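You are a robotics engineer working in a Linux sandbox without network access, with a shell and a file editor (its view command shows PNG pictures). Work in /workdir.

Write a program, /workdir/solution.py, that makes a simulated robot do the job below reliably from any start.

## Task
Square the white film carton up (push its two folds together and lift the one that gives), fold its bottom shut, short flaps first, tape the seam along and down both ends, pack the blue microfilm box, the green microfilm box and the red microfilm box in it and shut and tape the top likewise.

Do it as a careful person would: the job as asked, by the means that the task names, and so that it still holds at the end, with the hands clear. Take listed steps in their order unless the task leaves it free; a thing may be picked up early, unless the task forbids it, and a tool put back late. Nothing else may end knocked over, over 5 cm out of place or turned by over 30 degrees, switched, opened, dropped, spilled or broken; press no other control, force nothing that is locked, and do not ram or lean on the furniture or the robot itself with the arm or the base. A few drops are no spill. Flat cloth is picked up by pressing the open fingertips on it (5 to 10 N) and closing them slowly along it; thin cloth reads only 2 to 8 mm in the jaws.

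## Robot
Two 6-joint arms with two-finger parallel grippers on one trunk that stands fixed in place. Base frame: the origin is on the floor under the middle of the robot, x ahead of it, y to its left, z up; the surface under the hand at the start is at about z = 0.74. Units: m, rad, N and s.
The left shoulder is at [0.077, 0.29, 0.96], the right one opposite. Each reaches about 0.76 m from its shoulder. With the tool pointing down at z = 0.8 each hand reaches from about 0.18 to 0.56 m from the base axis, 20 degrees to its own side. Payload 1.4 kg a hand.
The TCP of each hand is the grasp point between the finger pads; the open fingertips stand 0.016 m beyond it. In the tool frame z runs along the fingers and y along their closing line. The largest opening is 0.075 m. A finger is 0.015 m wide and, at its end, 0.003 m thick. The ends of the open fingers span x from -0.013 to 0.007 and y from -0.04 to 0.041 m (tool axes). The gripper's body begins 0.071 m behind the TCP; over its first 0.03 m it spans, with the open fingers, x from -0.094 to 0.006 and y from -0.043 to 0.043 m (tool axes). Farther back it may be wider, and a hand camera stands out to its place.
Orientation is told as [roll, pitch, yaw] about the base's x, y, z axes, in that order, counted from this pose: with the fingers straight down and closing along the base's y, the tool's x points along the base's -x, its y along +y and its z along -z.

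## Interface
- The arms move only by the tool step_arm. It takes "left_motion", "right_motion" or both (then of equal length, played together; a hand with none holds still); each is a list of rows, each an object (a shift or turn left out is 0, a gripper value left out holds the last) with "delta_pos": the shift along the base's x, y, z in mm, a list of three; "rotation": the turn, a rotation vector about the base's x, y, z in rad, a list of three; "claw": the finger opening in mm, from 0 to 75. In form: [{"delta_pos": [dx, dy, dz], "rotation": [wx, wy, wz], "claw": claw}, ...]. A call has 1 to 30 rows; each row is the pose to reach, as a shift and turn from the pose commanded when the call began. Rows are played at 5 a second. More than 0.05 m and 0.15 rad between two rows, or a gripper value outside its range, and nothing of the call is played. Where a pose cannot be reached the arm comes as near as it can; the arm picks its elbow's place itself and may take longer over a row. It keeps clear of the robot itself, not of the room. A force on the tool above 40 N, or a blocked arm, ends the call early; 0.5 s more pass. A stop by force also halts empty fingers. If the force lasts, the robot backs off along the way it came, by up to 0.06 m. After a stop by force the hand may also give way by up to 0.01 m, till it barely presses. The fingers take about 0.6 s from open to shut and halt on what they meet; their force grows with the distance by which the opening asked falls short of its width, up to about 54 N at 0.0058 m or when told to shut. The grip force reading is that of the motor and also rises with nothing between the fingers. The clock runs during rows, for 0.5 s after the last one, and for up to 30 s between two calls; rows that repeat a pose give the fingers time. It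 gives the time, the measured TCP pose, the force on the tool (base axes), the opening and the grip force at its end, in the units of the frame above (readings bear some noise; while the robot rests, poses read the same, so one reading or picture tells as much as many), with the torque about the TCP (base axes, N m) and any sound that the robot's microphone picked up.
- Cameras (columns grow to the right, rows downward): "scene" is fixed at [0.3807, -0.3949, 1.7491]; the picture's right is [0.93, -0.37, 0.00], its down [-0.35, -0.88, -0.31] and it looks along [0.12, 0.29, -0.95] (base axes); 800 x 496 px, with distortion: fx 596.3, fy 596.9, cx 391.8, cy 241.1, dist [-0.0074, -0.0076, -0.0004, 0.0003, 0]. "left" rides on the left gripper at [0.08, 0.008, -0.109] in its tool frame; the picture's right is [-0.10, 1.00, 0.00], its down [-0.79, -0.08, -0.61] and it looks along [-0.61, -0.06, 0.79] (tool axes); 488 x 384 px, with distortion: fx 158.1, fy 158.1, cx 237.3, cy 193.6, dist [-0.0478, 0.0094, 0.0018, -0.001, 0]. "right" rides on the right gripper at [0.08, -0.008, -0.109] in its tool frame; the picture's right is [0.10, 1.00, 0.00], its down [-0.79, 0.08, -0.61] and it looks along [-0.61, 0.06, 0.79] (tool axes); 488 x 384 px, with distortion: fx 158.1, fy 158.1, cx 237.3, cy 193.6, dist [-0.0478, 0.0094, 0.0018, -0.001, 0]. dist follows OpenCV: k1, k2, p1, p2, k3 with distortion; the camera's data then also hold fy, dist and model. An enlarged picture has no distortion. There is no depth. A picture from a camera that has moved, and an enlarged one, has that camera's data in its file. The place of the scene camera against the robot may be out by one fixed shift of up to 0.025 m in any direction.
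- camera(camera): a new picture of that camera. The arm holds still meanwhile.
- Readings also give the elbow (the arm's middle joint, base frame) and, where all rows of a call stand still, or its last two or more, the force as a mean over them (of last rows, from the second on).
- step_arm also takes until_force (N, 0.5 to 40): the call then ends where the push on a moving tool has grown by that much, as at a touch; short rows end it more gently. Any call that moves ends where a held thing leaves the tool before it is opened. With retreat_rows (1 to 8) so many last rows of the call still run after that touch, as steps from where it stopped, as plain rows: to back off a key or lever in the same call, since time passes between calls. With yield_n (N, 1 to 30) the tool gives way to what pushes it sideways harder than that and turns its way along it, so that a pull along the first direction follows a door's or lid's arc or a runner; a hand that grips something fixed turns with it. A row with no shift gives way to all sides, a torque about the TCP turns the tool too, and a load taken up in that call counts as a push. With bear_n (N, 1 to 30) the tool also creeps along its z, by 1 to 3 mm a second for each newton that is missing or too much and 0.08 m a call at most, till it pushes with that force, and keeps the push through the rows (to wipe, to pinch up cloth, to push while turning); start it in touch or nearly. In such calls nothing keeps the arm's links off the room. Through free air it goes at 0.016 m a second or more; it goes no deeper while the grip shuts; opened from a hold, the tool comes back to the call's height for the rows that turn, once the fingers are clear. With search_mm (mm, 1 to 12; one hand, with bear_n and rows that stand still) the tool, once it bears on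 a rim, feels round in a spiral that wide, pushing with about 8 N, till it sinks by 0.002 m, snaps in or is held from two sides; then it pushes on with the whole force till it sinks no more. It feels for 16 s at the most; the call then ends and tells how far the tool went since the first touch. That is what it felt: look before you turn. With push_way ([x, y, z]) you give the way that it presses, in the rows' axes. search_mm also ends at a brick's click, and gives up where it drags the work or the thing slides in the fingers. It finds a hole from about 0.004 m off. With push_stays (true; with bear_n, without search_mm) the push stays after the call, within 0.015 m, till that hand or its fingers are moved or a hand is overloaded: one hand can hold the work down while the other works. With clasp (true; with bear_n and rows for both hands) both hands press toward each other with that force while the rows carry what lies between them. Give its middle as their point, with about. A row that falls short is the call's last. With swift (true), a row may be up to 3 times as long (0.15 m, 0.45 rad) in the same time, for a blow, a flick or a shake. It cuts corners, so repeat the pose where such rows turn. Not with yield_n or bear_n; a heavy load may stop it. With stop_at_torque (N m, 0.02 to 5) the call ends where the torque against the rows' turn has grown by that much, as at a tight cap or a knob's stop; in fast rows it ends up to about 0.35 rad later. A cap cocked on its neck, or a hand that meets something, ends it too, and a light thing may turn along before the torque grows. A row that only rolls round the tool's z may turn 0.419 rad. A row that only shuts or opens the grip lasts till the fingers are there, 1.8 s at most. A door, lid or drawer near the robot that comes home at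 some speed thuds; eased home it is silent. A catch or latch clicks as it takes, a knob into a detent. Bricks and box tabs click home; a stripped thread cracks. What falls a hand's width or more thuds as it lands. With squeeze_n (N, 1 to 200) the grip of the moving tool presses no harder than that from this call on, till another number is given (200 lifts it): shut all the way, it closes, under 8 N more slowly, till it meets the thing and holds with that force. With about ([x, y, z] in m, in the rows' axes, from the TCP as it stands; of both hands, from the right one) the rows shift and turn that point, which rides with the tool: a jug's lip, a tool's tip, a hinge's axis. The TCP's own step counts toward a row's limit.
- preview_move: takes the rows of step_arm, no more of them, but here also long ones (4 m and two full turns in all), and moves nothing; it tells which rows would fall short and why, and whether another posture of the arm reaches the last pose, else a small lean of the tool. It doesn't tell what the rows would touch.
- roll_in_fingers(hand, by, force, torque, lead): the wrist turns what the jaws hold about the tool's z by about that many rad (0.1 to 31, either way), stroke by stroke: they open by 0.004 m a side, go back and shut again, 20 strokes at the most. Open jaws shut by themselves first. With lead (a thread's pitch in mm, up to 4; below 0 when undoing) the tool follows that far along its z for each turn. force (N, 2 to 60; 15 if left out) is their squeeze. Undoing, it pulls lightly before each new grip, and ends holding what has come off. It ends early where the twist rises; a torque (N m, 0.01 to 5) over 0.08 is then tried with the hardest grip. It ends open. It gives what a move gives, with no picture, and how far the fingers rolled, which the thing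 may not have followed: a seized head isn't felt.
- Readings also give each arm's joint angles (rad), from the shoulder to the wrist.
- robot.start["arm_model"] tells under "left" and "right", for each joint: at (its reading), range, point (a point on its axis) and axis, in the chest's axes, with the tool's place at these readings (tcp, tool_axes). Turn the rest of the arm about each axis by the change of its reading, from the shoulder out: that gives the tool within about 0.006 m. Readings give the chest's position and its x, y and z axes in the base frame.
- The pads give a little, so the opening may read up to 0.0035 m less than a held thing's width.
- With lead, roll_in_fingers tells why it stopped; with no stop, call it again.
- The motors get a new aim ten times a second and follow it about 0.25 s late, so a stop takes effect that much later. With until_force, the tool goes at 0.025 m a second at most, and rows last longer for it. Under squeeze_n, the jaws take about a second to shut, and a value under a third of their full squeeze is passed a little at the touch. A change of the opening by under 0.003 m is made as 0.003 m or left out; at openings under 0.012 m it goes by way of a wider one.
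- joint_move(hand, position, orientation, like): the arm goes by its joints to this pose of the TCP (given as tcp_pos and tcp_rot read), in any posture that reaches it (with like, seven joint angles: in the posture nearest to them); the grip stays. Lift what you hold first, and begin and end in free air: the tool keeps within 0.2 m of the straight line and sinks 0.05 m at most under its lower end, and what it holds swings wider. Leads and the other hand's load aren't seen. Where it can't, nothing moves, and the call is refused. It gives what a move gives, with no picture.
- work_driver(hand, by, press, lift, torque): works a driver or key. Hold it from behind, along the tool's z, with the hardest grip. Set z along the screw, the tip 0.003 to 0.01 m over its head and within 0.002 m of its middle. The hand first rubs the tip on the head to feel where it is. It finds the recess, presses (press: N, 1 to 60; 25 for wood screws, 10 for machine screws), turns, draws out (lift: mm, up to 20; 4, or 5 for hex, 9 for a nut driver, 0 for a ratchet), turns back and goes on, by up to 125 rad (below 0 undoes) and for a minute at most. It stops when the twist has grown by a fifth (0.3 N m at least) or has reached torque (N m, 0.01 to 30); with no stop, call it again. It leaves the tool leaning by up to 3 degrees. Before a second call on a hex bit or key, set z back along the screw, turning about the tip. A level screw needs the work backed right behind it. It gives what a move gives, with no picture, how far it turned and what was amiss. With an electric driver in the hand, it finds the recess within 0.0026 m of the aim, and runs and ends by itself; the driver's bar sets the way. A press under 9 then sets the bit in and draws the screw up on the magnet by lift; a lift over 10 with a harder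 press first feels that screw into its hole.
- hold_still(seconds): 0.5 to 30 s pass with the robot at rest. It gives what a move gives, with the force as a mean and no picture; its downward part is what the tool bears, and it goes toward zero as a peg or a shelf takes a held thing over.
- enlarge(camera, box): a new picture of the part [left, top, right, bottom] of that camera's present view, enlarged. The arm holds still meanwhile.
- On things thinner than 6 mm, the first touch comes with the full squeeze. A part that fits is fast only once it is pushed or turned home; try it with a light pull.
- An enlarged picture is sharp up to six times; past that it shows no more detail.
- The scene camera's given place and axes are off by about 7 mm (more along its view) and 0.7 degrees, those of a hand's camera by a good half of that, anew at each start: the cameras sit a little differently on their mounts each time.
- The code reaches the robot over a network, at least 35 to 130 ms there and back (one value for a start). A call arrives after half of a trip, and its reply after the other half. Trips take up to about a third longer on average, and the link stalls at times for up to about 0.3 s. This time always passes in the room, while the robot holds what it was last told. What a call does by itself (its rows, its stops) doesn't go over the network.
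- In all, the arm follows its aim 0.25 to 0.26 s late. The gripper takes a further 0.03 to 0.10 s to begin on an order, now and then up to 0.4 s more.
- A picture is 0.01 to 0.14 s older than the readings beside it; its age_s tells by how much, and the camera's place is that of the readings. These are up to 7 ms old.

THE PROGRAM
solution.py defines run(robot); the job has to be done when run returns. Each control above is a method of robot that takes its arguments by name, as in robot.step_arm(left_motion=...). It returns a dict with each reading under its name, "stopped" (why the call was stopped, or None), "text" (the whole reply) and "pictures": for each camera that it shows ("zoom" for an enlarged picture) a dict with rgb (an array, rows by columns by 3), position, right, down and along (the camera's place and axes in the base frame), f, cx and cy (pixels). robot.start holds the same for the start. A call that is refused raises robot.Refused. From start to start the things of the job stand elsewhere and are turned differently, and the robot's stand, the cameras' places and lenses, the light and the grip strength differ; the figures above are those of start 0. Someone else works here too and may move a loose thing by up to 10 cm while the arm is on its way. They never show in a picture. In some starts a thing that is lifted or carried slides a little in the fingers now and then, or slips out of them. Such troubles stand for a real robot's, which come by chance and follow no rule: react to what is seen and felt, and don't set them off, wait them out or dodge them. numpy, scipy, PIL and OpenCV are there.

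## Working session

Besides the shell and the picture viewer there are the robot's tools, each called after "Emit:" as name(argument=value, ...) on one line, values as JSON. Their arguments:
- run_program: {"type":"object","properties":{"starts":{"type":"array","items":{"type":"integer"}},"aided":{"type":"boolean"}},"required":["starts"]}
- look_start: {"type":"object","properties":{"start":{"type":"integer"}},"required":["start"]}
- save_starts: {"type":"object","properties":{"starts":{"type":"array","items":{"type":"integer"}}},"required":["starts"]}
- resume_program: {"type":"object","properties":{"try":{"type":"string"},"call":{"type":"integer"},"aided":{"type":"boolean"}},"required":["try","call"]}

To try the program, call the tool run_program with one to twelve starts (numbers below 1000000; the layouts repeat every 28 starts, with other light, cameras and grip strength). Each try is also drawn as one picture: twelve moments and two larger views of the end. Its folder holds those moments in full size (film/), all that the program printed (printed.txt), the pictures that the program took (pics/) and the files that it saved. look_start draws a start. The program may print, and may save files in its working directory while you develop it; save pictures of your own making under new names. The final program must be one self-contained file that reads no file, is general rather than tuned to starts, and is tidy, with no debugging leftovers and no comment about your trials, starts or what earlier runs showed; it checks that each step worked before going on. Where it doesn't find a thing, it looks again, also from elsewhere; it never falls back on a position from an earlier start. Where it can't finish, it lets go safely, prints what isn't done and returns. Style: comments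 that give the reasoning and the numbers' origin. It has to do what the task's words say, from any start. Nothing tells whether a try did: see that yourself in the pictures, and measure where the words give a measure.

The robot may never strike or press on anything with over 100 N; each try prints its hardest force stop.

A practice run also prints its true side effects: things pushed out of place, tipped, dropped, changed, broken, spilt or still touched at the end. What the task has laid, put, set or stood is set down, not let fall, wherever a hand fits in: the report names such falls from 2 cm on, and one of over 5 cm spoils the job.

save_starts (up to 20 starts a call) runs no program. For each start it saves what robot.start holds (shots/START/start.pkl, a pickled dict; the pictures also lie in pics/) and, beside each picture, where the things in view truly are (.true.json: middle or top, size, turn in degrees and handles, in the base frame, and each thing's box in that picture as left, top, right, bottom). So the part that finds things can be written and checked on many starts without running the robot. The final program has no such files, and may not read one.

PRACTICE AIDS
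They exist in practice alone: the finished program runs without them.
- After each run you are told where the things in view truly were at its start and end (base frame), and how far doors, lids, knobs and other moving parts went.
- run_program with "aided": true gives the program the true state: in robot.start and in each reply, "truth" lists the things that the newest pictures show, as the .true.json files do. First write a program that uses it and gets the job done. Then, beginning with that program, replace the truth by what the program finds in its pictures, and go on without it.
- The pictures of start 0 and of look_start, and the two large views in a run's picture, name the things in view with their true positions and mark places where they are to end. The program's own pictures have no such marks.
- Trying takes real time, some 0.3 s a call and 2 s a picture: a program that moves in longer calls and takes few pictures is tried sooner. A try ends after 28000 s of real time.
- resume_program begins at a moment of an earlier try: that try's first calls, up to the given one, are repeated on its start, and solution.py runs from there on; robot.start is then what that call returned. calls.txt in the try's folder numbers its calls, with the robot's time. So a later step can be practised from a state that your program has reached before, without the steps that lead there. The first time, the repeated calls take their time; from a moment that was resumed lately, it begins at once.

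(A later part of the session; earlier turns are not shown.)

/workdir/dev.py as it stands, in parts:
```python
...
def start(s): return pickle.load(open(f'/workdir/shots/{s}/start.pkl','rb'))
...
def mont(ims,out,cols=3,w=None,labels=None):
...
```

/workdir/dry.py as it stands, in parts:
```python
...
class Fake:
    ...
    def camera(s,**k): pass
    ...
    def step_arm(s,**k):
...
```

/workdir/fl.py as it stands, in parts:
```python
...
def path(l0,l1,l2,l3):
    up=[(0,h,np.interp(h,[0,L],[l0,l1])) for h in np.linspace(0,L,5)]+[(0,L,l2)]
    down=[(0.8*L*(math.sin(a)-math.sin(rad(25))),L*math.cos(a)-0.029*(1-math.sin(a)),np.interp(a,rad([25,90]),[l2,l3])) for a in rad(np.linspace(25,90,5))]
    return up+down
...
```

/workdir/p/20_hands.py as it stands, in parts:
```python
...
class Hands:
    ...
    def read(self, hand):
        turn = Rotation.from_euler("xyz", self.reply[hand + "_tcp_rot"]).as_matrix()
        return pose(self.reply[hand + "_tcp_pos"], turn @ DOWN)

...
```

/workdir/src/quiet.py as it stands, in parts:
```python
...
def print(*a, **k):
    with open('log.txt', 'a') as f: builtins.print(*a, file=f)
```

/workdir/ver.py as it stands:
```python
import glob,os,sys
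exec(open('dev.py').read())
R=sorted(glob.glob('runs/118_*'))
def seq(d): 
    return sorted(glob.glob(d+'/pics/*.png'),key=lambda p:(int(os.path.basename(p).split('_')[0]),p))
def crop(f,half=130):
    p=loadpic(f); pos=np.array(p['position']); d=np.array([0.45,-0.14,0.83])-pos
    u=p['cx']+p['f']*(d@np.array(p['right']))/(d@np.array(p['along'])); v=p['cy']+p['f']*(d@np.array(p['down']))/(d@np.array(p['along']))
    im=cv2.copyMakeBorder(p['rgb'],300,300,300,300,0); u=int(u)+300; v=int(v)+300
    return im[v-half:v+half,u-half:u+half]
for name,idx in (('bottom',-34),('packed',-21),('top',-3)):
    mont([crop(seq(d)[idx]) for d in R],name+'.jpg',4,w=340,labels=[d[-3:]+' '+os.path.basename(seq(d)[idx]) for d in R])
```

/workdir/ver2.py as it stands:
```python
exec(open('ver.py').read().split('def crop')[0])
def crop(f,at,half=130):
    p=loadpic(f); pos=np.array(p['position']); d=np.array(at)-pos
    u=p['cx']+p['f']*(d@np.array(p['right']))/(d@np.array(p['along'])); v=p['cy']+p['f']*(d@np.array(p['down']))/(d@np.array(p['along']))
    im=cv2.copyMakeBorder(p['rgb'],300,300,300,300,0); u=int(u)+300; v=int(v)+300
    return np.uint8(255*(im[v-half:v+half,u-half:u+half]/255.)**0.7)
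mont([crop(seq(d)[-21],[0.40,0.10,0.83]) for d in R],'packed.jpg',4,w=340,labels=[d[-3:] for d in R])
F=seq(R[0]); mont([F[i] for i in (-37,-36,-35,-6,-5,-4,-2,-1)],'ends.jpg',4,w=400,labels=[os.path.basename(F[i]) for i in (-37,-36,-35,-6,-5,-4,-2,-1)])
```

View /workdir/v/right_end.jpg

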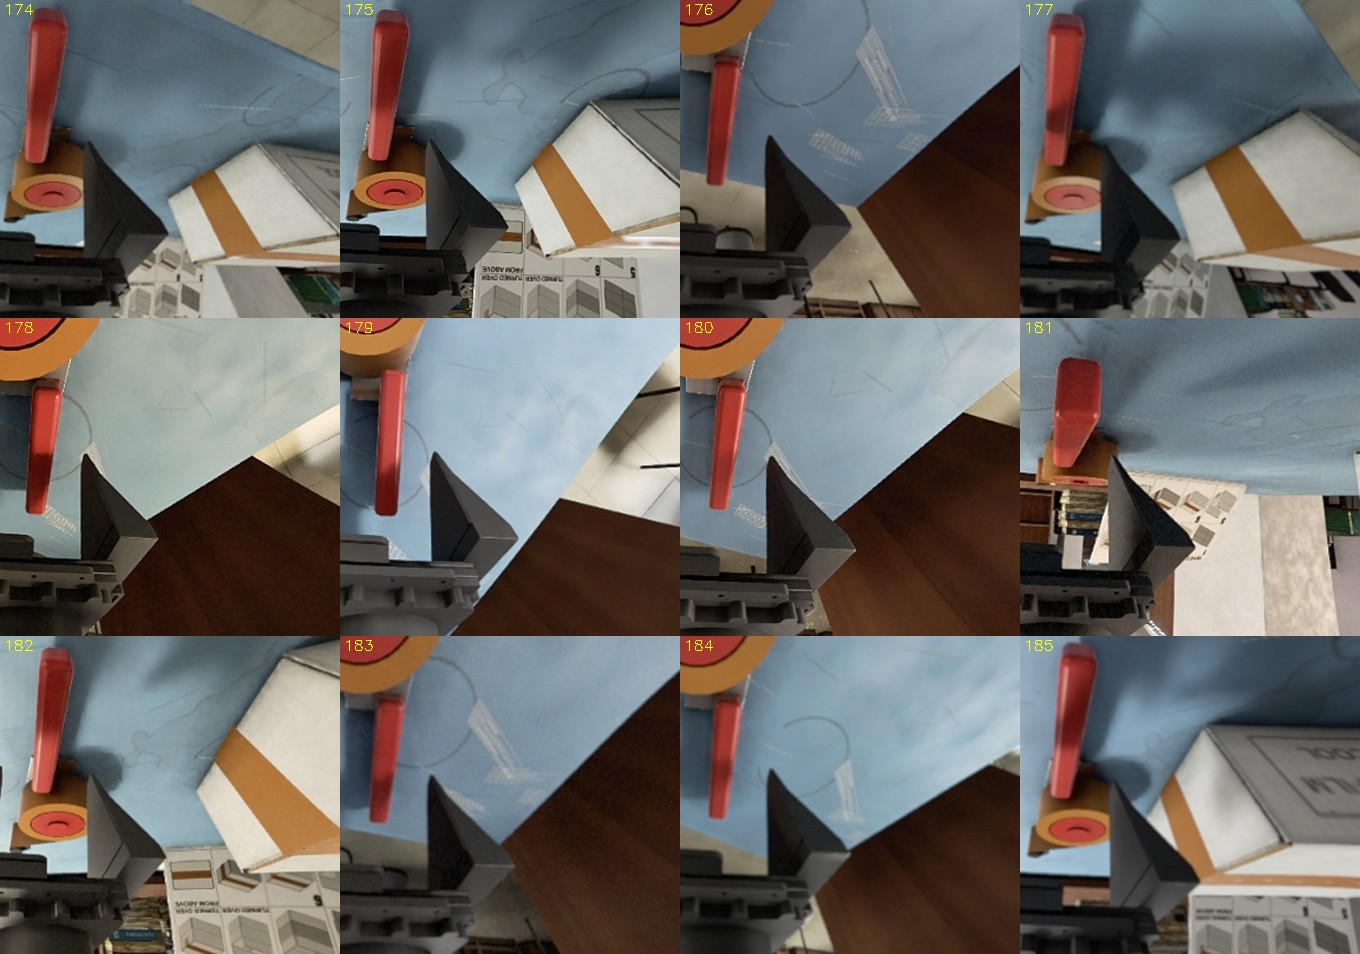

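View /workdir/v/s180.jpg

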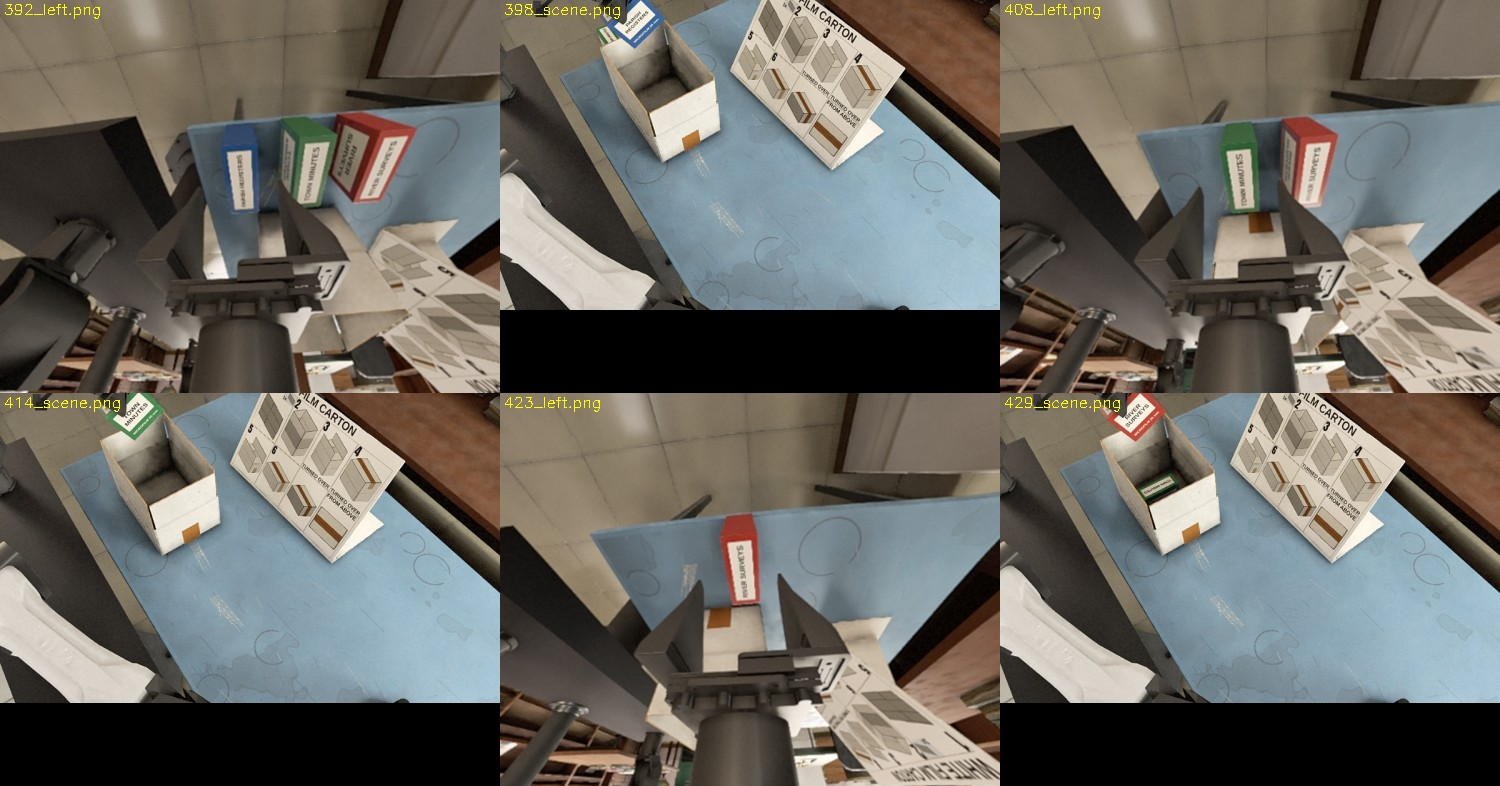

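```bash
cd /workdir; sed -n 1603,1708p solution.py; grep -n "def \|^class " solution.py | sed -n '/def square/,$p'
```

```text
class Taper:
    """Leads the gun's roller over the shut carton. Points are y, z and the gun's lean, in the frame of the
    carton's top; `out` is the normal of a face. At the end of its long lever the roller is up to 10 mm
    from where it is read, so the faces are felt for, and the way along them is counted by ear."""

    def __init__(self, hands, top):
        self.hands, self.top = hands, top
        self.offset = 0.004 * EX           # where the roller is read, less where it truly is; it sags toward the robot
        self.rips = 0
        self.seat, self.slip = self.hub(), np.zeros(3)         # the gun is gripped, but not yet lifted

    def hub(self):
        return spot_hub(self.hands.view("right"), self.hands.at("right") @ inv(TAPING_GRIP))

    def watch(self, most=0.04):
        """Follow the gun as it slips in the fingers; True if it has since the last look. It slides along its
        handle, or it pivots between the pads, which moves the roller 2.3 times as far as the hub."""
        slip = (self.hub() - self.seat) * (1, 0, 2.3)
        if np.linalg.norm(slip) > most:
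            raise Slipped("the tape gun has slipped too far in the fingers")
        if np.linalg.norm(slip - self.slip) < 0.005:
            return False
        self.slip = slip
        return True

    def roller(self):
        return app(inv(TAPING_GRIP), ROLLER + self.slip)

    def tool(self, point, shift=0.0):
        return self.top @ moved(gun_at(*point), self.offset + shift) @ pose(-self.slip) @ TAPING_GRIP

    def aim(self, point, out=EZ, lift=0.0, force=0.0):
        return self.hands.pushing("right", self.tool(point, out * lift), -force * self.top[:3, :3] @ out, self.roller())

    def height(self, point, out):
        """How far the roller stands off the face, as that is thought to lie."""
        return np.dot(out, app(inv(self.top) @ self.hands.at("right"), self.roller()) - self.offset - (0, *point[:2]))

    def lead(self, *aims):
        self.hands.move("right", list(aims), step=0.005, turn=0.05, rest=1)
        self.hands.check_grip("right")
        if "snap" in self.hands.heard and self.rips < TAIL:        # it had caught on the other seam's tail
            self.rips = 0
        self.rips += "rip" in self.hands.heard

    def feel(self, point, out, start=0.016):
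        """Come down on a face till the roller stays behind its aim. In free air it trails by 4 mm at most."""
        self.watch()
        for lift in np.arange(start, -0.035, -0.005):
            self.lead(self.aim(point, out, lift))
            height = self.height(point, out)
            if height > lift + 0.007:
                self.offset += out * height
                return
        raise Failed("the roller does not meet the carton")

    def press(self, point, out):
        """Roll on to a point. False if the roller has gone over an edge."""
        self.lead(self.aim(point, out, 0, ROLLER_FORCE))
        if self.height(point, out) < -0.006 and abs(point[0]) > 0.08 and point[1] > -0.025:
            return False
        self.offset += out * self.height(point, out)
        return True

    def lay(self, points, out, total):
        """Roll through the points, less than 20 mm apart, till the tape has been heard so often in all.
        Returns the point reached."""
        k = last = 0
        shifts = [0.012, -0.024, 0.034, -0.044]
        while k < len(points) and self.rips < total:
            before = self.rips
            if not self.press(points[k], out):
                if k > 1 or not shifts:
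                    break
                # It has slipped off backward, so it is set down again a little farther on.
                self.lead(self.aim(points[0], out, 0.012))
                self.offset += 0.007 * unit([0, *np.subtract(points[1], points[0])[:2]])
                self.lead(self.aim(points[0], out, 0.012), self.aim(points[0], out))
                k, shifts = -1, shifts[:-1]
            elif self.rips > before:
                last = k
            elif math.dist(points[k][:2], points[last][:2]) > 0.038:
                if not shifts:
                    break
                # The tape only takes within 13 mm of the seam. So go back and, unless a slip is to blame, try
                # to one side, then the other.
                self.lead(self.aim(points[k], out), self.aim(points[k], out, 0.012))
                if not self.watch():
                    self.offset[0] += shifts.pop(0)
                self.lead(self.aim(points[last], out, 0.012), self.aim(points[last], out))
                k = last - 1
            k += 1
        if self.rips < total:
            raise Failed("the tape has not taken all along")
        return points[min(max(k, 1), len(points)) - 1]


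# ---------------------------------------------------------------- the job

BENCH_Y = -0.16         # the carton is taped here, where the right hand can lead the gun round both ends
PACK_Y = 0.09           # and packed here, where the left hand reaches straight down into all of it
SLOTS = (-0.062, 0, 0.062)     # along the carton: room for a finger between boxes, and for the gripper at the ends
CARTON_WEIGHT = 1.2
CLEAR_Y = 0.27          # while it is squared, the carton leans out to y = 0.245


1818:    def square(self):
1828:        def left(x, z):
1831:        def right(point, angle=0):
1836:        def arc(angle, r=0.155):
1868:    def stand_up(self, goal):
1877:        def grip(angle, slant):
1883:        def way(slant):
1903:    def in_place(self, goal, shift, turn):
1908:    def bring_carton(self, goal):
1917:    def carry_carton(self, goal):
1922:        def grips(carton, lift=0.0):
1937:    def slide_carton(self, goal):
1940:        def tips(place, gap=0.0, press=0.0):
1955:    def grip_flaps(self, *hands):
1960:    def check_flaps(self, *hands):
1965:    def push_over(self):
1967:        def tips(place, gap):
1981:    def lay_down(self):
1993:        def tips(axle, turn, press=0.0, lift=0.0, back=0.0):
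1999:        def carry(axles, turn, step):
2030:    def crease(self, most):
2034:        def tips(shape, *angles):
2056:    def close(self):
2069:    def check_down(self, hand, top):
2075:    def swing(self, top, side, first, last):
2081:    def fold_far_flap(self, top):
2109:    def crease_near_flap(self, top):
2121:    def hold_lid(self, top):
2141:    def tape(self):
2151:    def seam_covered(self):
2156:    def lead_gun(self):
2212:    def pack(self):
2220:            def choose(T):
2224:            def over(y, height):
2246:    def return_gun(self):
2252:            def near(shift, turn):
2259:    def steps(self):
2275:    def free_hand(self, hand):
2288:    def let_go(self, keep_lid=False):
2302:    def attempt(self, name, step):
2323:def run(robot):
```

```bash
cd /workdir; cat > ver4.py <<'E'
exec(open('ver2.py').read().split('mont(')[0])
def g(f): return np.uint8(255*(np.array(Image.open(f).convert('RGB'))/255.)**0.8)
mont([g(seq(d)[-23])[110:310,140:380] for d in R],'left_end.jpg',4,w=340,labels=[d[-3:] for d in R])
F=seq(R[6]); I=(-21,-20,-19,-18); mont([crop(F[i],[0.43,-0.05,0.83],170) for i in I],'s180.jpg',4,w=340,labels=[os.path.basename(F[i]) for i in I])
E
python3 ver4.py
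```

```text
(no output)
```

View /workdir/v/left_end.jpg

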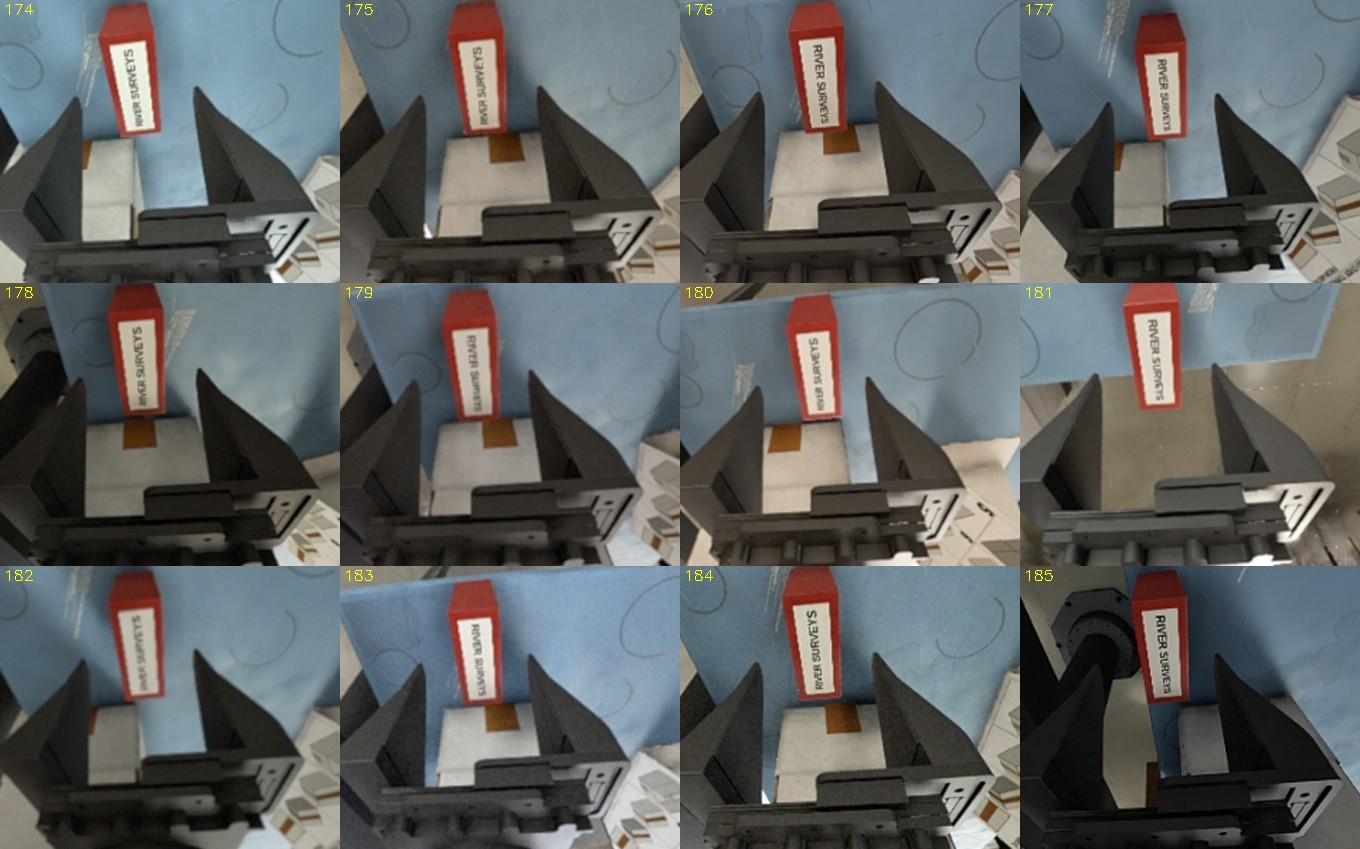

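View /workdir/v/s180.jpg

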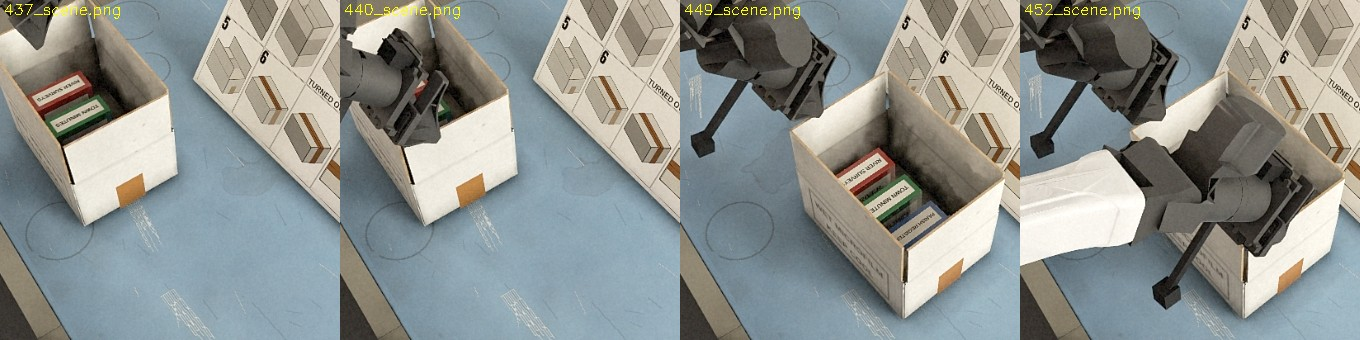

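```bash
cd /workdir; cmp solution.py old/final_118.py && cat > solution.py <<'E'
def run(robot):
    for hand, y, roll in (("left", 0.10, -0.95), ("right", -0.42, 0.95)):
        for x, z, k in ((0.50, 0.93, 1.0), (0.46, 0.95, 0.9), (0.42, 0.97, 0.8)):
            try:
                robot.joint_move(hand=hand, position=[x, y, z], orientation=[roll * k, 0, 0])
                break
            except robot.Refused as e:
                print(hand, e)
        robot.camera(camera=hand)
        robot.enlarge(camera=hand, box=[120, 0, 370, 200])
E
for d in runs/118_*; do echo $d $(tail -1 $d/calls.txt); done
```

```text
runs/118_start174 581 1218.8 s step_arm
runs/118_start175 582 1275.5 s step_arm
runs/118_start176 581 1258.4 s step_arm
runs/118_start177 576 1224.4 s step_arm
runs/118_start178 584 1228.7 s step_arm
runs/118_start179 593 1273.2 s step_arm
runs/118_start180 578 1222.3 s step_arm
runs/118_start181 577 1237.2 s step_arm
runs/118_start182 578 1209.6 s step_arm
runs/118_start183 581 1231.6 s step_arm
runs/118_start184 576 1227.3 s step_arm
runs/118_start185 572 1191.5 s step_arm
```

Emit:
resume_program(try="118_start174", call=581)

```text
start 174: the program ran to its end; ended at 1221 s after 8 calls; force stops 0; side effects: none; picture: runs/119_start174/film.png
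truly, at the start (base frame, m): blue microfilm box middle [0.371, 0.161, 0.789], turned 64.0 degrees; white film carton inside top [0.438, -0.115, 0.828], turned -90.0 degrees; green microfilm box middle [0.546, 0.168, 0.789], turned 91.0 degrees; red microfilm box middle [0.665, 0.073, 0.789], turned 20.0 degrees; white film carton left bottom flap middle [0.393, -0.08, 0.749], turned to 0.0 degrees (shut 90.0, open 0.0); white film carton front bottom flap middle [0.389, -0.115, 0.742], turned to 0.0 degrees (shut 90.0, open 0.0); white film carton back bottom flap middle [0.389, -0.285, 0.752], turned to 0.0 degrees (shut 90.0, open 0.0); white film carton left wall middle [0.49, -0.08, 0.749], turned to 2.0 degrees (shut 90.0, open 0.0); white film carton back wall middle [0.49, -0.285, 0.752], turned to 178.0 degrees (shut 90.0, open 0.0); white film carton left top flap middle [0.587, -0.08, 0.749], turned to 0.0 degrees (shut 90.0, open 0.0); white film carton front top flap middle [0.591, -0.115, 0.742], turned to 0.0 degrees (shut 90.0, open 0.0)
truly, at the end (base frame, m): white film carton middle [0.548, -0.154, 0.8], turned -85.0 degrees; white film carton left wall middle [0.45, -0.042, 0.8], turned to 89.3 degrees (shut 90.0, open 0.0); white film carton left top flap middle [0.455, -0.085, 0.854], turned to 90.0 degrees (shut 90.0, open 0.0); white film carton right top flap middle [0.469, -0.242, 0.854], turned to 90.0 degrees (shut 90.0, open 0.0); white film carton front top flap middle [0.505, -0.158, 0.858], turned to 90.2 degrees (shut 90.0, open 0.0); white film carton right wall middle [0.473, -0.285, 0.8], turned to 89.3 degrees (shut 90.0, open 0.0); white film carton back top flap middle [0.418, -0.169, 0.858], turned to 90.3 degrees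 (shut 90.0, open 0.0); white film carton back wall middle [0.375, -0.173, 0.8], turned to 90.7 degrees (shut 90.0, open 0.0); red tape gun middle [0.474, -0.55, 0.769], turned 10.0 degrees; leaflet middle [0.899, -0.08, 0.873], turned -90.0 degrees
truly, parts that move: white film carton left bottom flap turns from 90 (shut) to 0 (open) degrees: 0 at the start, 0 to 101.7 on the way, 89.7 at the end; white film carton front bottom flap turns from 90 (shut) to 0 (open) degrees: 0 at the start, -1.5 to 90.3 on the way, 90 at the end; white film carton back bottom flap turns from 90 (shut) to 0 (open) degrees: 0 at the start, -13.8 to 90.3 on the way, 90 at the end; white film carton left wall turns from 90 (shut) to 0 (open) degrees: 2 at the start, 2 to 133.5 on the way, 89.3 at the end; white film carton back wall turns from 90 (shut) to 0 (open) degrees: 178 at the start, 46.5 to 178 on the way, 90.7 at the end; white film carton left top flap turns from 90 (shut) to 0 (open) degrees: 0 at the start, 0 to 95.2 on the way, 90 at the end; white film carton front top flap turns from 90 (shut) to 0 (open) degrees: 0 at the start, -14.4 to 90.3 on the way, 90.2 at the end; white film carton back top flap turns from 90 (shut) to 0 (open) degrees: 0 at the start, 0 to 90.3 on the way, 90.3 at the end
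right it found no way there; nothing moved
right it found no way there; nothing moved
right it found no way there; nothing moved
```

```bash
cd /workdir; ls runs/119_start174/pics; python3 - <<'E'
exec(open('dev.py').read())
F=sorted(glob.glob('runs/119_start174/pics/*.png'))[-4:]
mont(F,'a.jpg',4,w=400,labels=[os.path.basename(f) for f in F])
E
```

```text
641_left.json
641_left.png
642_zoom.json
642_zoom.png
646_right.json
646_right.png
647_zoom.json
647_zoom.png
```

View /workdir/v/a.jpg

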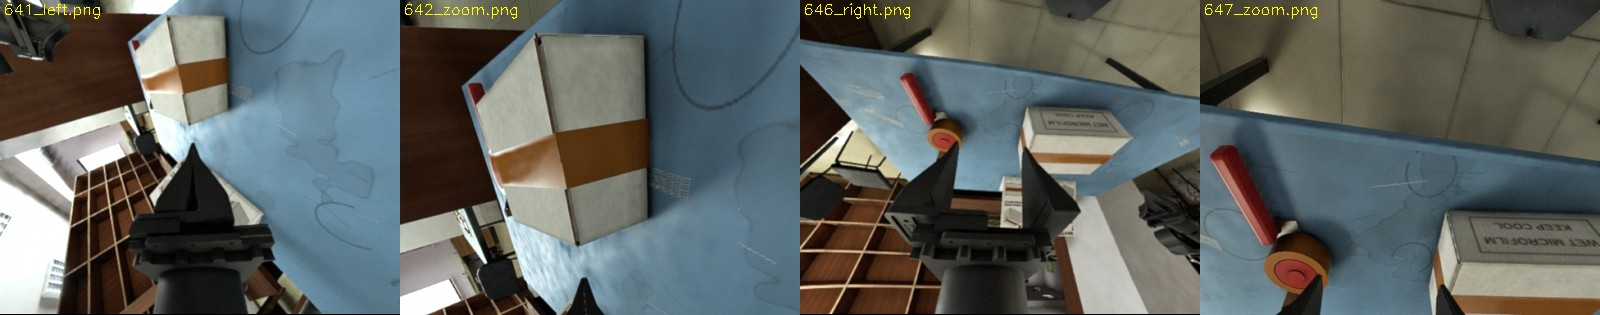

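```bash
cd /workdir; cat > solution.py <<'E'
import numpy as np
def run(robot):
    for x, z, k in ((0.50, 0.93, 1.0), (0.46, 0.95, 0.9), (0.42, 0.97, 0.8), (0.40, 1.0, 0.5)):
        try:
            robot.joint_move(hand="left", position=[x, 0.10, z], orientation=[-0.95 * k, 0, 0])
            break
        except robot.Refused as e:
            print(e)
    robot.camera(camera="left")
    p = np.array(robot.start["right_tcp_pos"])
    d = (np.array([0.42, -0.50, max(p[2], 0.96)]) - p) * 1000
    try:
        robot.step_arm(right_motion=[{"delta_pos": list(d * (k + 1) / 20)} for k in range(20)])
    except robot.Refused as e:
        print(e)
    robot.camera(camera="right")
E
```

```text
(no output)
```

Emit:
resume_program(try="118_start176", call=581)

```text
start 176: the program ran to its end; ended at 1265 s after 4 calls; force stops 0; side effects: none; picture: runs/120_start176/film.png
truly, at the start (base frame, m): white film carton middle [0.41, -0.139, 0.742], turned -84.0 degrees; blue microfilm box middle [0.284, 0.138, 0.789], turned 122.0 degrees; white film carton inside top [0.358, -0.144, 0.828], turned -84.0 degrees; green microfilm box middle [0.419, 0.062, 0.789], turned -99.0 degrees; red microfilm box middle [0.533, 0.108, 0.789], turned 148.0 degrees; white film carton left bottom flap middle [0.309, -0.114, 0.749], turned to 0.0 degrees (shut 90.0, open 0.0); white film carton front bottom flap middle [0.309, -0.149, 0.742], turned to 0.0 degrees (shut 90.0, open 0.0); white film carton left wall middle [0.406, -0.104, 0.749], turned to 2.0 degrees (shut 90.0, open 0.0); white film carton back bottom flap middle [0.327, -0.318, 0.752], turned to 0.0 degrees (shut 90.0, open 0.0); white film carton back wall middle [0.428, -0.307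, 0.752], turned to 178.0 degrees (shut 90.0, open 0.0); white film carton left top flap middle [0.503, -0.093, 0.749], turned to 0.0 degrees (shut 90.0, open 0.0); white film carton front top flap middle [0.511, -0.128, 0.742], turned to 0.0 degrees (shut 90.0, open 0.0); white film carton back top flap middle [0.529, -0.297, 0.752], turned to 0.0 degrees (shut 90.0, open 0.0)
truly, at the end (base frame, m): white film carton middle [0.556, -0.151, 0.8], turned -84.0 degrees; white film carton left wall middle [0.456, -0.04, 0.8], turned to 89.4 degrees (shut 90.0, open 0.0); white film carton left top flap middle [0.461, -0.083, 0.854], turned to 89.9 degrees (shut 90.0, open 0.0); red tape gun middle [0.375, -0.599, 0.769], turned 11.0 degrees; white film carton front top flap middle [0.513, -0.156, 0.858], turned to 90.1 degrees (shut 90.0, open 0.0); white film carton back top flap middle [0.426, -0.167, 0.858], turned to 90.2 degrees (shut 90.0, open 0.0); white film carton right wall middle [0.483, -0.283, 0.8], turned to 89.4 degrees (shut 90.0, open 0.0); white film carton right top flap middle [0.478, -0.24, 0.854], turned to 89.9 degrees (shut 90.0, open 0.0); white film carton back wall middle [0.383, -0.172, 0.8], turned to 90.6 degrees (shut 90.0, open 0.0); leaflet middle [0.799, -0.13, 0.873], turned -90.0 degrees
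truly, parts that move: white film carton left bottom flap turns from 90 (shut) to 0 (open) degrees: 0 at the start, 0 to 99.8 on the way, 89.7 at the end; white film carton front bottom flap turns from 90 (shut) to 0 (open) degrees: 0 at the start, -1.5 to 90.3 on the way, 90 at the end; white film carton left wall turns from 90 (shut) to 0 (open) degrees: 2 at the start, 2 to 133 on the way, 89.4 at the end; white film carton back bottom flap turns from 90 (shut) to 0 (open) degrees: 0 at the start, -10.3 to 90.3 on the way, 90 at the end; white film carton back wall turns from 90 (shut) to 0 (open) degrees: 178 at the start, 47 to 178 on the way, 90.6 at the end; white film carton left top flap turns from 90 (shut) to 0 (open) degrees: 0 at the start, -0.1 to 93.9 on the way, 89.9 at the end; white film carton front top flap turns from 90 (shut) to 0 (open) degrees: 0 at the start, -14.5 to 90.3 on the way, 90.1 at the end; white film carton back top flap turns from 90 (shut) to 0 (open) degrees: 0 at the start, 0 to 90.3 on the way, 90.2 at the end
```

Emit:
resume_program(try="118_start181", call=577)

```text
start 181: the program ran to its end; ended at 1244 s after 4 calls; force stops 0; side effects: none; picture: runs/121_start181/film.png
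truly, at the start (base frame, m): blue microfilm box middle [0.422, 0.045, 0.789], turned -108.0 degrees; white film carton inside top [0.423, -0.189, 0.828], turned -75.0 degrees; green microfilm box middle [0.566, 0.087, 0.789], turned -91.0 degrees; red microfilm box middle [0.665, 0.041, 0.789], turned -72.0 degrees; white film carton left bottom flap middle [0.37, -0.167, 0.749], turned to 0.0 degrees (shut 90.0, open 0.0); white film carton front bottom flap middle [0.375, -0.202, 0.742], turned to 0.0 degrees (shut 90.0, open 0.0); white film carton left wall middle [0.464, -0.142, 0.749], turned to 2.0 degrees (shut 90.0, open 0.0); white film carton back bottom flap middle [0.419, -0.366, 0.752], turned to 0.0 degrees (shut 90.0, open 0.0); white film carton left top flap middle [0.559, -0.117, 0.749], turned to 0.0 degrees (shut 90.0, open 0.0); white film carton front top flap middle [0.571, -0.15, 0.742], turned to 0.0 degrees (shut 90.0, open 0.0); white film carton back wall middle [0.517, -0.34, 0.752], turned to 178.0 degrees (shut 90.0, open 0.0); white film carton back top flap middle [0.615, -0.314, 0.752], turned to 0.0 degrees (shut 90.0, open 0.0)
truly, at the end (base frame, m): white film carton middle [0.542, -0.175, 0.8], turned -86.0 degrees; white film carton left wall middle [0.447, -0.059, 0.8], turned to 90.1 degrees (shut 90.0, open 0.0); white film carton left top flap middle [0.45, -0.102, 0.854], turned to 90.0 degrees (shut 90.0, open 0.0); white film carton front top flap middle [0.499, -0.178, 0.858], turned to 90.1 degrees (shut 90.0, open 0.0); white film carton right wall middle [0.464, -0.302, 0.8], turned to 90.1 degrees (shut 90.0, open 0.0); white film carton right top flap middle [0.461, -0.259, 0.854], turned to 90.0 degrees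 (shut 90.0, open 0.0); white film carton back top flap middle [0.412, -0.183, 0.858], turned to 90.3 degrees (shut 90.0, open 0.0); white film carton back wall middle [0.369, -0.186, 0.8], turned to 89.9 degrees (shut 90.0, open 0.0); red tape gun middle [0.639, -0.613, 0.769], turned 7.0 degrees
truly, parts that move: white film carton left bottom flap turns from 90 (shut) to 0 (open) degrees: 0 at the start, 0 to 101.1 on the way, 89.7 at the end; white film carton front bottom flap turns from 90 (shut) to 0 (open) degrees: 0 at the start, -1.5 to 90.3 on the way, 90 at the end; white film carton left wall turns from 90 (shut) to 0 (open) degrees: 2 at the start, 2 to 133.8 on the way, 90.1 at the end; white film carton back bottom flap turns from 90 (shut) to 0 (open) degrees: 0 at the start, -14 to 90.3 on the way, 90 at the end; white film carton left top flap turns from 90 (shut) to 0 (open) degrees: 0 at the start, 0 to 94.6 on the way, 90 at the end; white film carton front top flap turns from 90 (shut) to 0 (open) degrees: 0 at the start, -14.3 to 90.3 on the way, 90.1 at the end; white film carton back wall turns from 90 (shut) to 0 (open) degrees: 178 at the start, 46.2 to 178 on the way, 89.9 at the end; white film carton back top flap turns from 90 (shut) to 0 (open) degrees: 0 at the start, 0 to 90.3 on the way, 90.3 at the end
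```

Emit:
resume_program(try="118_start183", call=581)

```text
start 183: the program ran to its end; ended at 1238 s after 4 calls; force stops 0; side effects: none; picture: runs/122_start183/film.png
truly, at the start (base frame, m): blue microfilm box middle [0.449, 0.213, 0.789], turned 163.0 degrees; white film carton inside top [0.388, -0.164, 0.828], turned -102.0 degrees; green microfilm box middle [0.494, 0.057, 0.789], turned 91.0 degrees; red microfilm box middle [0.356, 0.07, 0.789], turned -162.0 degrees; white film carton left bottom flap middle [0.351, -0.12, 0.749], turned to 0.0 degrees (shut 90.0, open 0.0); white film carton front bottom flap middle [0.34, -0.153, 0.742], turned to 0.0 degrees (shut 90.0, open 0.0); white film carton left wall middle [0.446, -0.141, 0.749], turned to 2.0 degrees (shut 90.0, open 0.0); white film carton back bottom flap middle [0.304, -0.319, 0.752], turned to 0.0 degrees (shut 90.0, open 0.0); white film carton back wall middle [0.403, -0.341, 0.752], turned to 178.0 degrees (shut 90.0, open 0.0); white film carton left top flap middle [0.542, -0.161, 0.749], turned to 0.0 degrees (shut 90.0, open 0.0); white film carton front top flap middle [0.538, -0.197, 0.742], turned to 0.0 degrees (shut 90.0, open 0.0); white film carton back top flap middle [0.502, -0.363, 0.752], turned to 0.0 degrees (shut 90.0, open 0.0)
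truly, at the end (base frame, m): white film carton middle [0.555, -0.16, 0.8], turned -84.0 degrees; white film carton left wall middle [0.456, -0.047, 0.8], turned to 90.4 degrees (shut 90.0, open 0.0); white film carton left top flap middle [0.46, -0.09, 0.854], turned to 90.0 degrees (shut 90.0, open 0.0); red tape gun middle [0.415, -0.629, 0.769], turned 11.0 degrees; white film carton front top flap middle [0.512, -0.164, 0.858], turned to 90.1 degrees (shut 90.0, open 0.0); white film carton back top flap middle [0.425, -0.172, 0.858], turned to 90.3 degrees (shut 90.0, open 0.0); white film carton right wall middle [0.481, -0.289, 0.8], turned to 90.4 degrees (shut 90.0, open 0.0); white film carton right top flap middle [0.477, -0.246, 0.854], turned to 90.0 degrees (shut 90.0, open 0.0); white film carton back wall middle [0.382, -0.177, 0.8], turned to 89.6 degrees (shut 90.0, open 0.0); leaflet middle [0.778, -0.146, 0.873], turned -86.0 degrees
truly, parts that move: white film carton left bottom flap turns from 90 (shut) to 0 (open) degrees: 0 at the start, 0 to 103.3 on the way, 89.7 at the end; white film carton front bottom flap turns from 90 (shut) to 0 (open) degrees: 0 at the start, -1.5 to 90.3 on the way, 90 at the end; white film carton left wall turns from 90 (shut) to 0 (open) degrees: 2 at the start, 2 to 133.9 on the way, 90.4 at the end; white film carton back bottom flap turns from 90 (shut) to 0 (open) degrees: 0 at the start, -9.6 to 90.3 on the way, 90 at the end; white film carton back wall turns from 90 (shut) to 0 (open) degrees: 178 at the start, 46.1 to 178 on the way, 89.6 at the end; white film carton left top flap turns from 90 (shut) to 0 (open) degrees: 0 at the start, 0 to 95.5 on the way, 90 at the end; white film carton front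 top flap turns from 90 (shut) to 0 (open) degrees: 0 at the start, -13.9 to 90.3 on the way, 90.1 at the end; white film carton back top flap turns from 90 (shut) to 0 (open) degrees: 0 at the start, -0.1 to 90.3 on the way, 90.3 at the end
```

```bash
cd /workdir; wc -l solution.py; cp solution.py inspect_ends.py; ls runs | tail -5; cat > ver5.py <<'E'
exec(open('dev.py').read())
F=[];L=[]
for d in sorted(glob.glob('runs/1[2-9][0-9]_*')):
    if int(d[5:8])<int(sys.argv[1]) or int(d[5:8])>int(sys.argv[2]): continue
    for f in sorted(glob.glob(d+'/pics/*.png'))[-2:]: F.append(f); L.append(d[-3:]+' '+os.path.basename(f))
mont([np.uint8(255*(np.array(Image.open(f).convert('RGB'))/255.)**0.8)[:280] for f in F],'a.jpg',2 if len(F)<8 else 4,w=600 if len(F)<8 else 420,labels=L)
E
python3 ver5.py 120 122
```

```text
16 solution.py
118_start185
119_start174
120_start176
121_start181
122_start183
```

View /workdir/v/a.jpg

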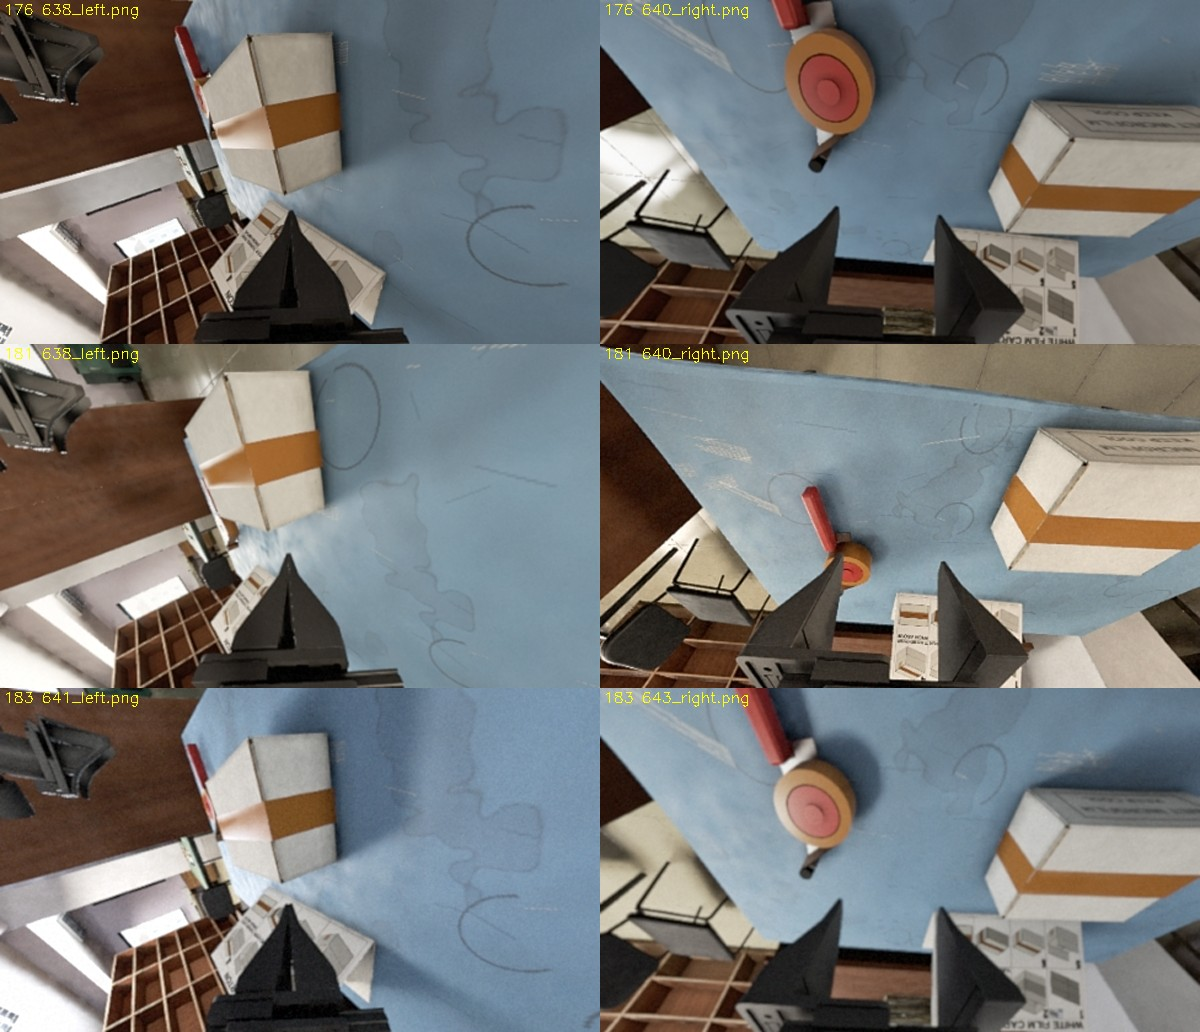

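```bash
cd /workdir; cp old/final_118.py solution.py; for d in runs/118_*; do cmp -s solution.py $d/solution.py && echo -n "same " || echo -n "DIFF "; done; echo; python3 -m py_compile solution.py && wc -l solution.py; grep -nE "open\(|truth|pickle|#D" solution.py; sort runs/118_*/printed.txt | uniq -c; tail -14 solution.py
```

```text
same same same same same same same same same same same same 
2335 solution.py
     12 The carton is packed, shut and taped.

def run(robot):
    job = Job(robot)
    steps = job.steps()
    for k, (name, step) in enumerate(steps):
        if not job.attempt(name, step):
            job.let_go()
            if step != job.return_gun:
                with suppress(Exception):
                    job.return_gun()
                    steps.pop()
            print("Not done: %s." % "; ".join(name for name, _ in steps[k:]))
            return
    print("The carton is packed, shut and taped.")
```

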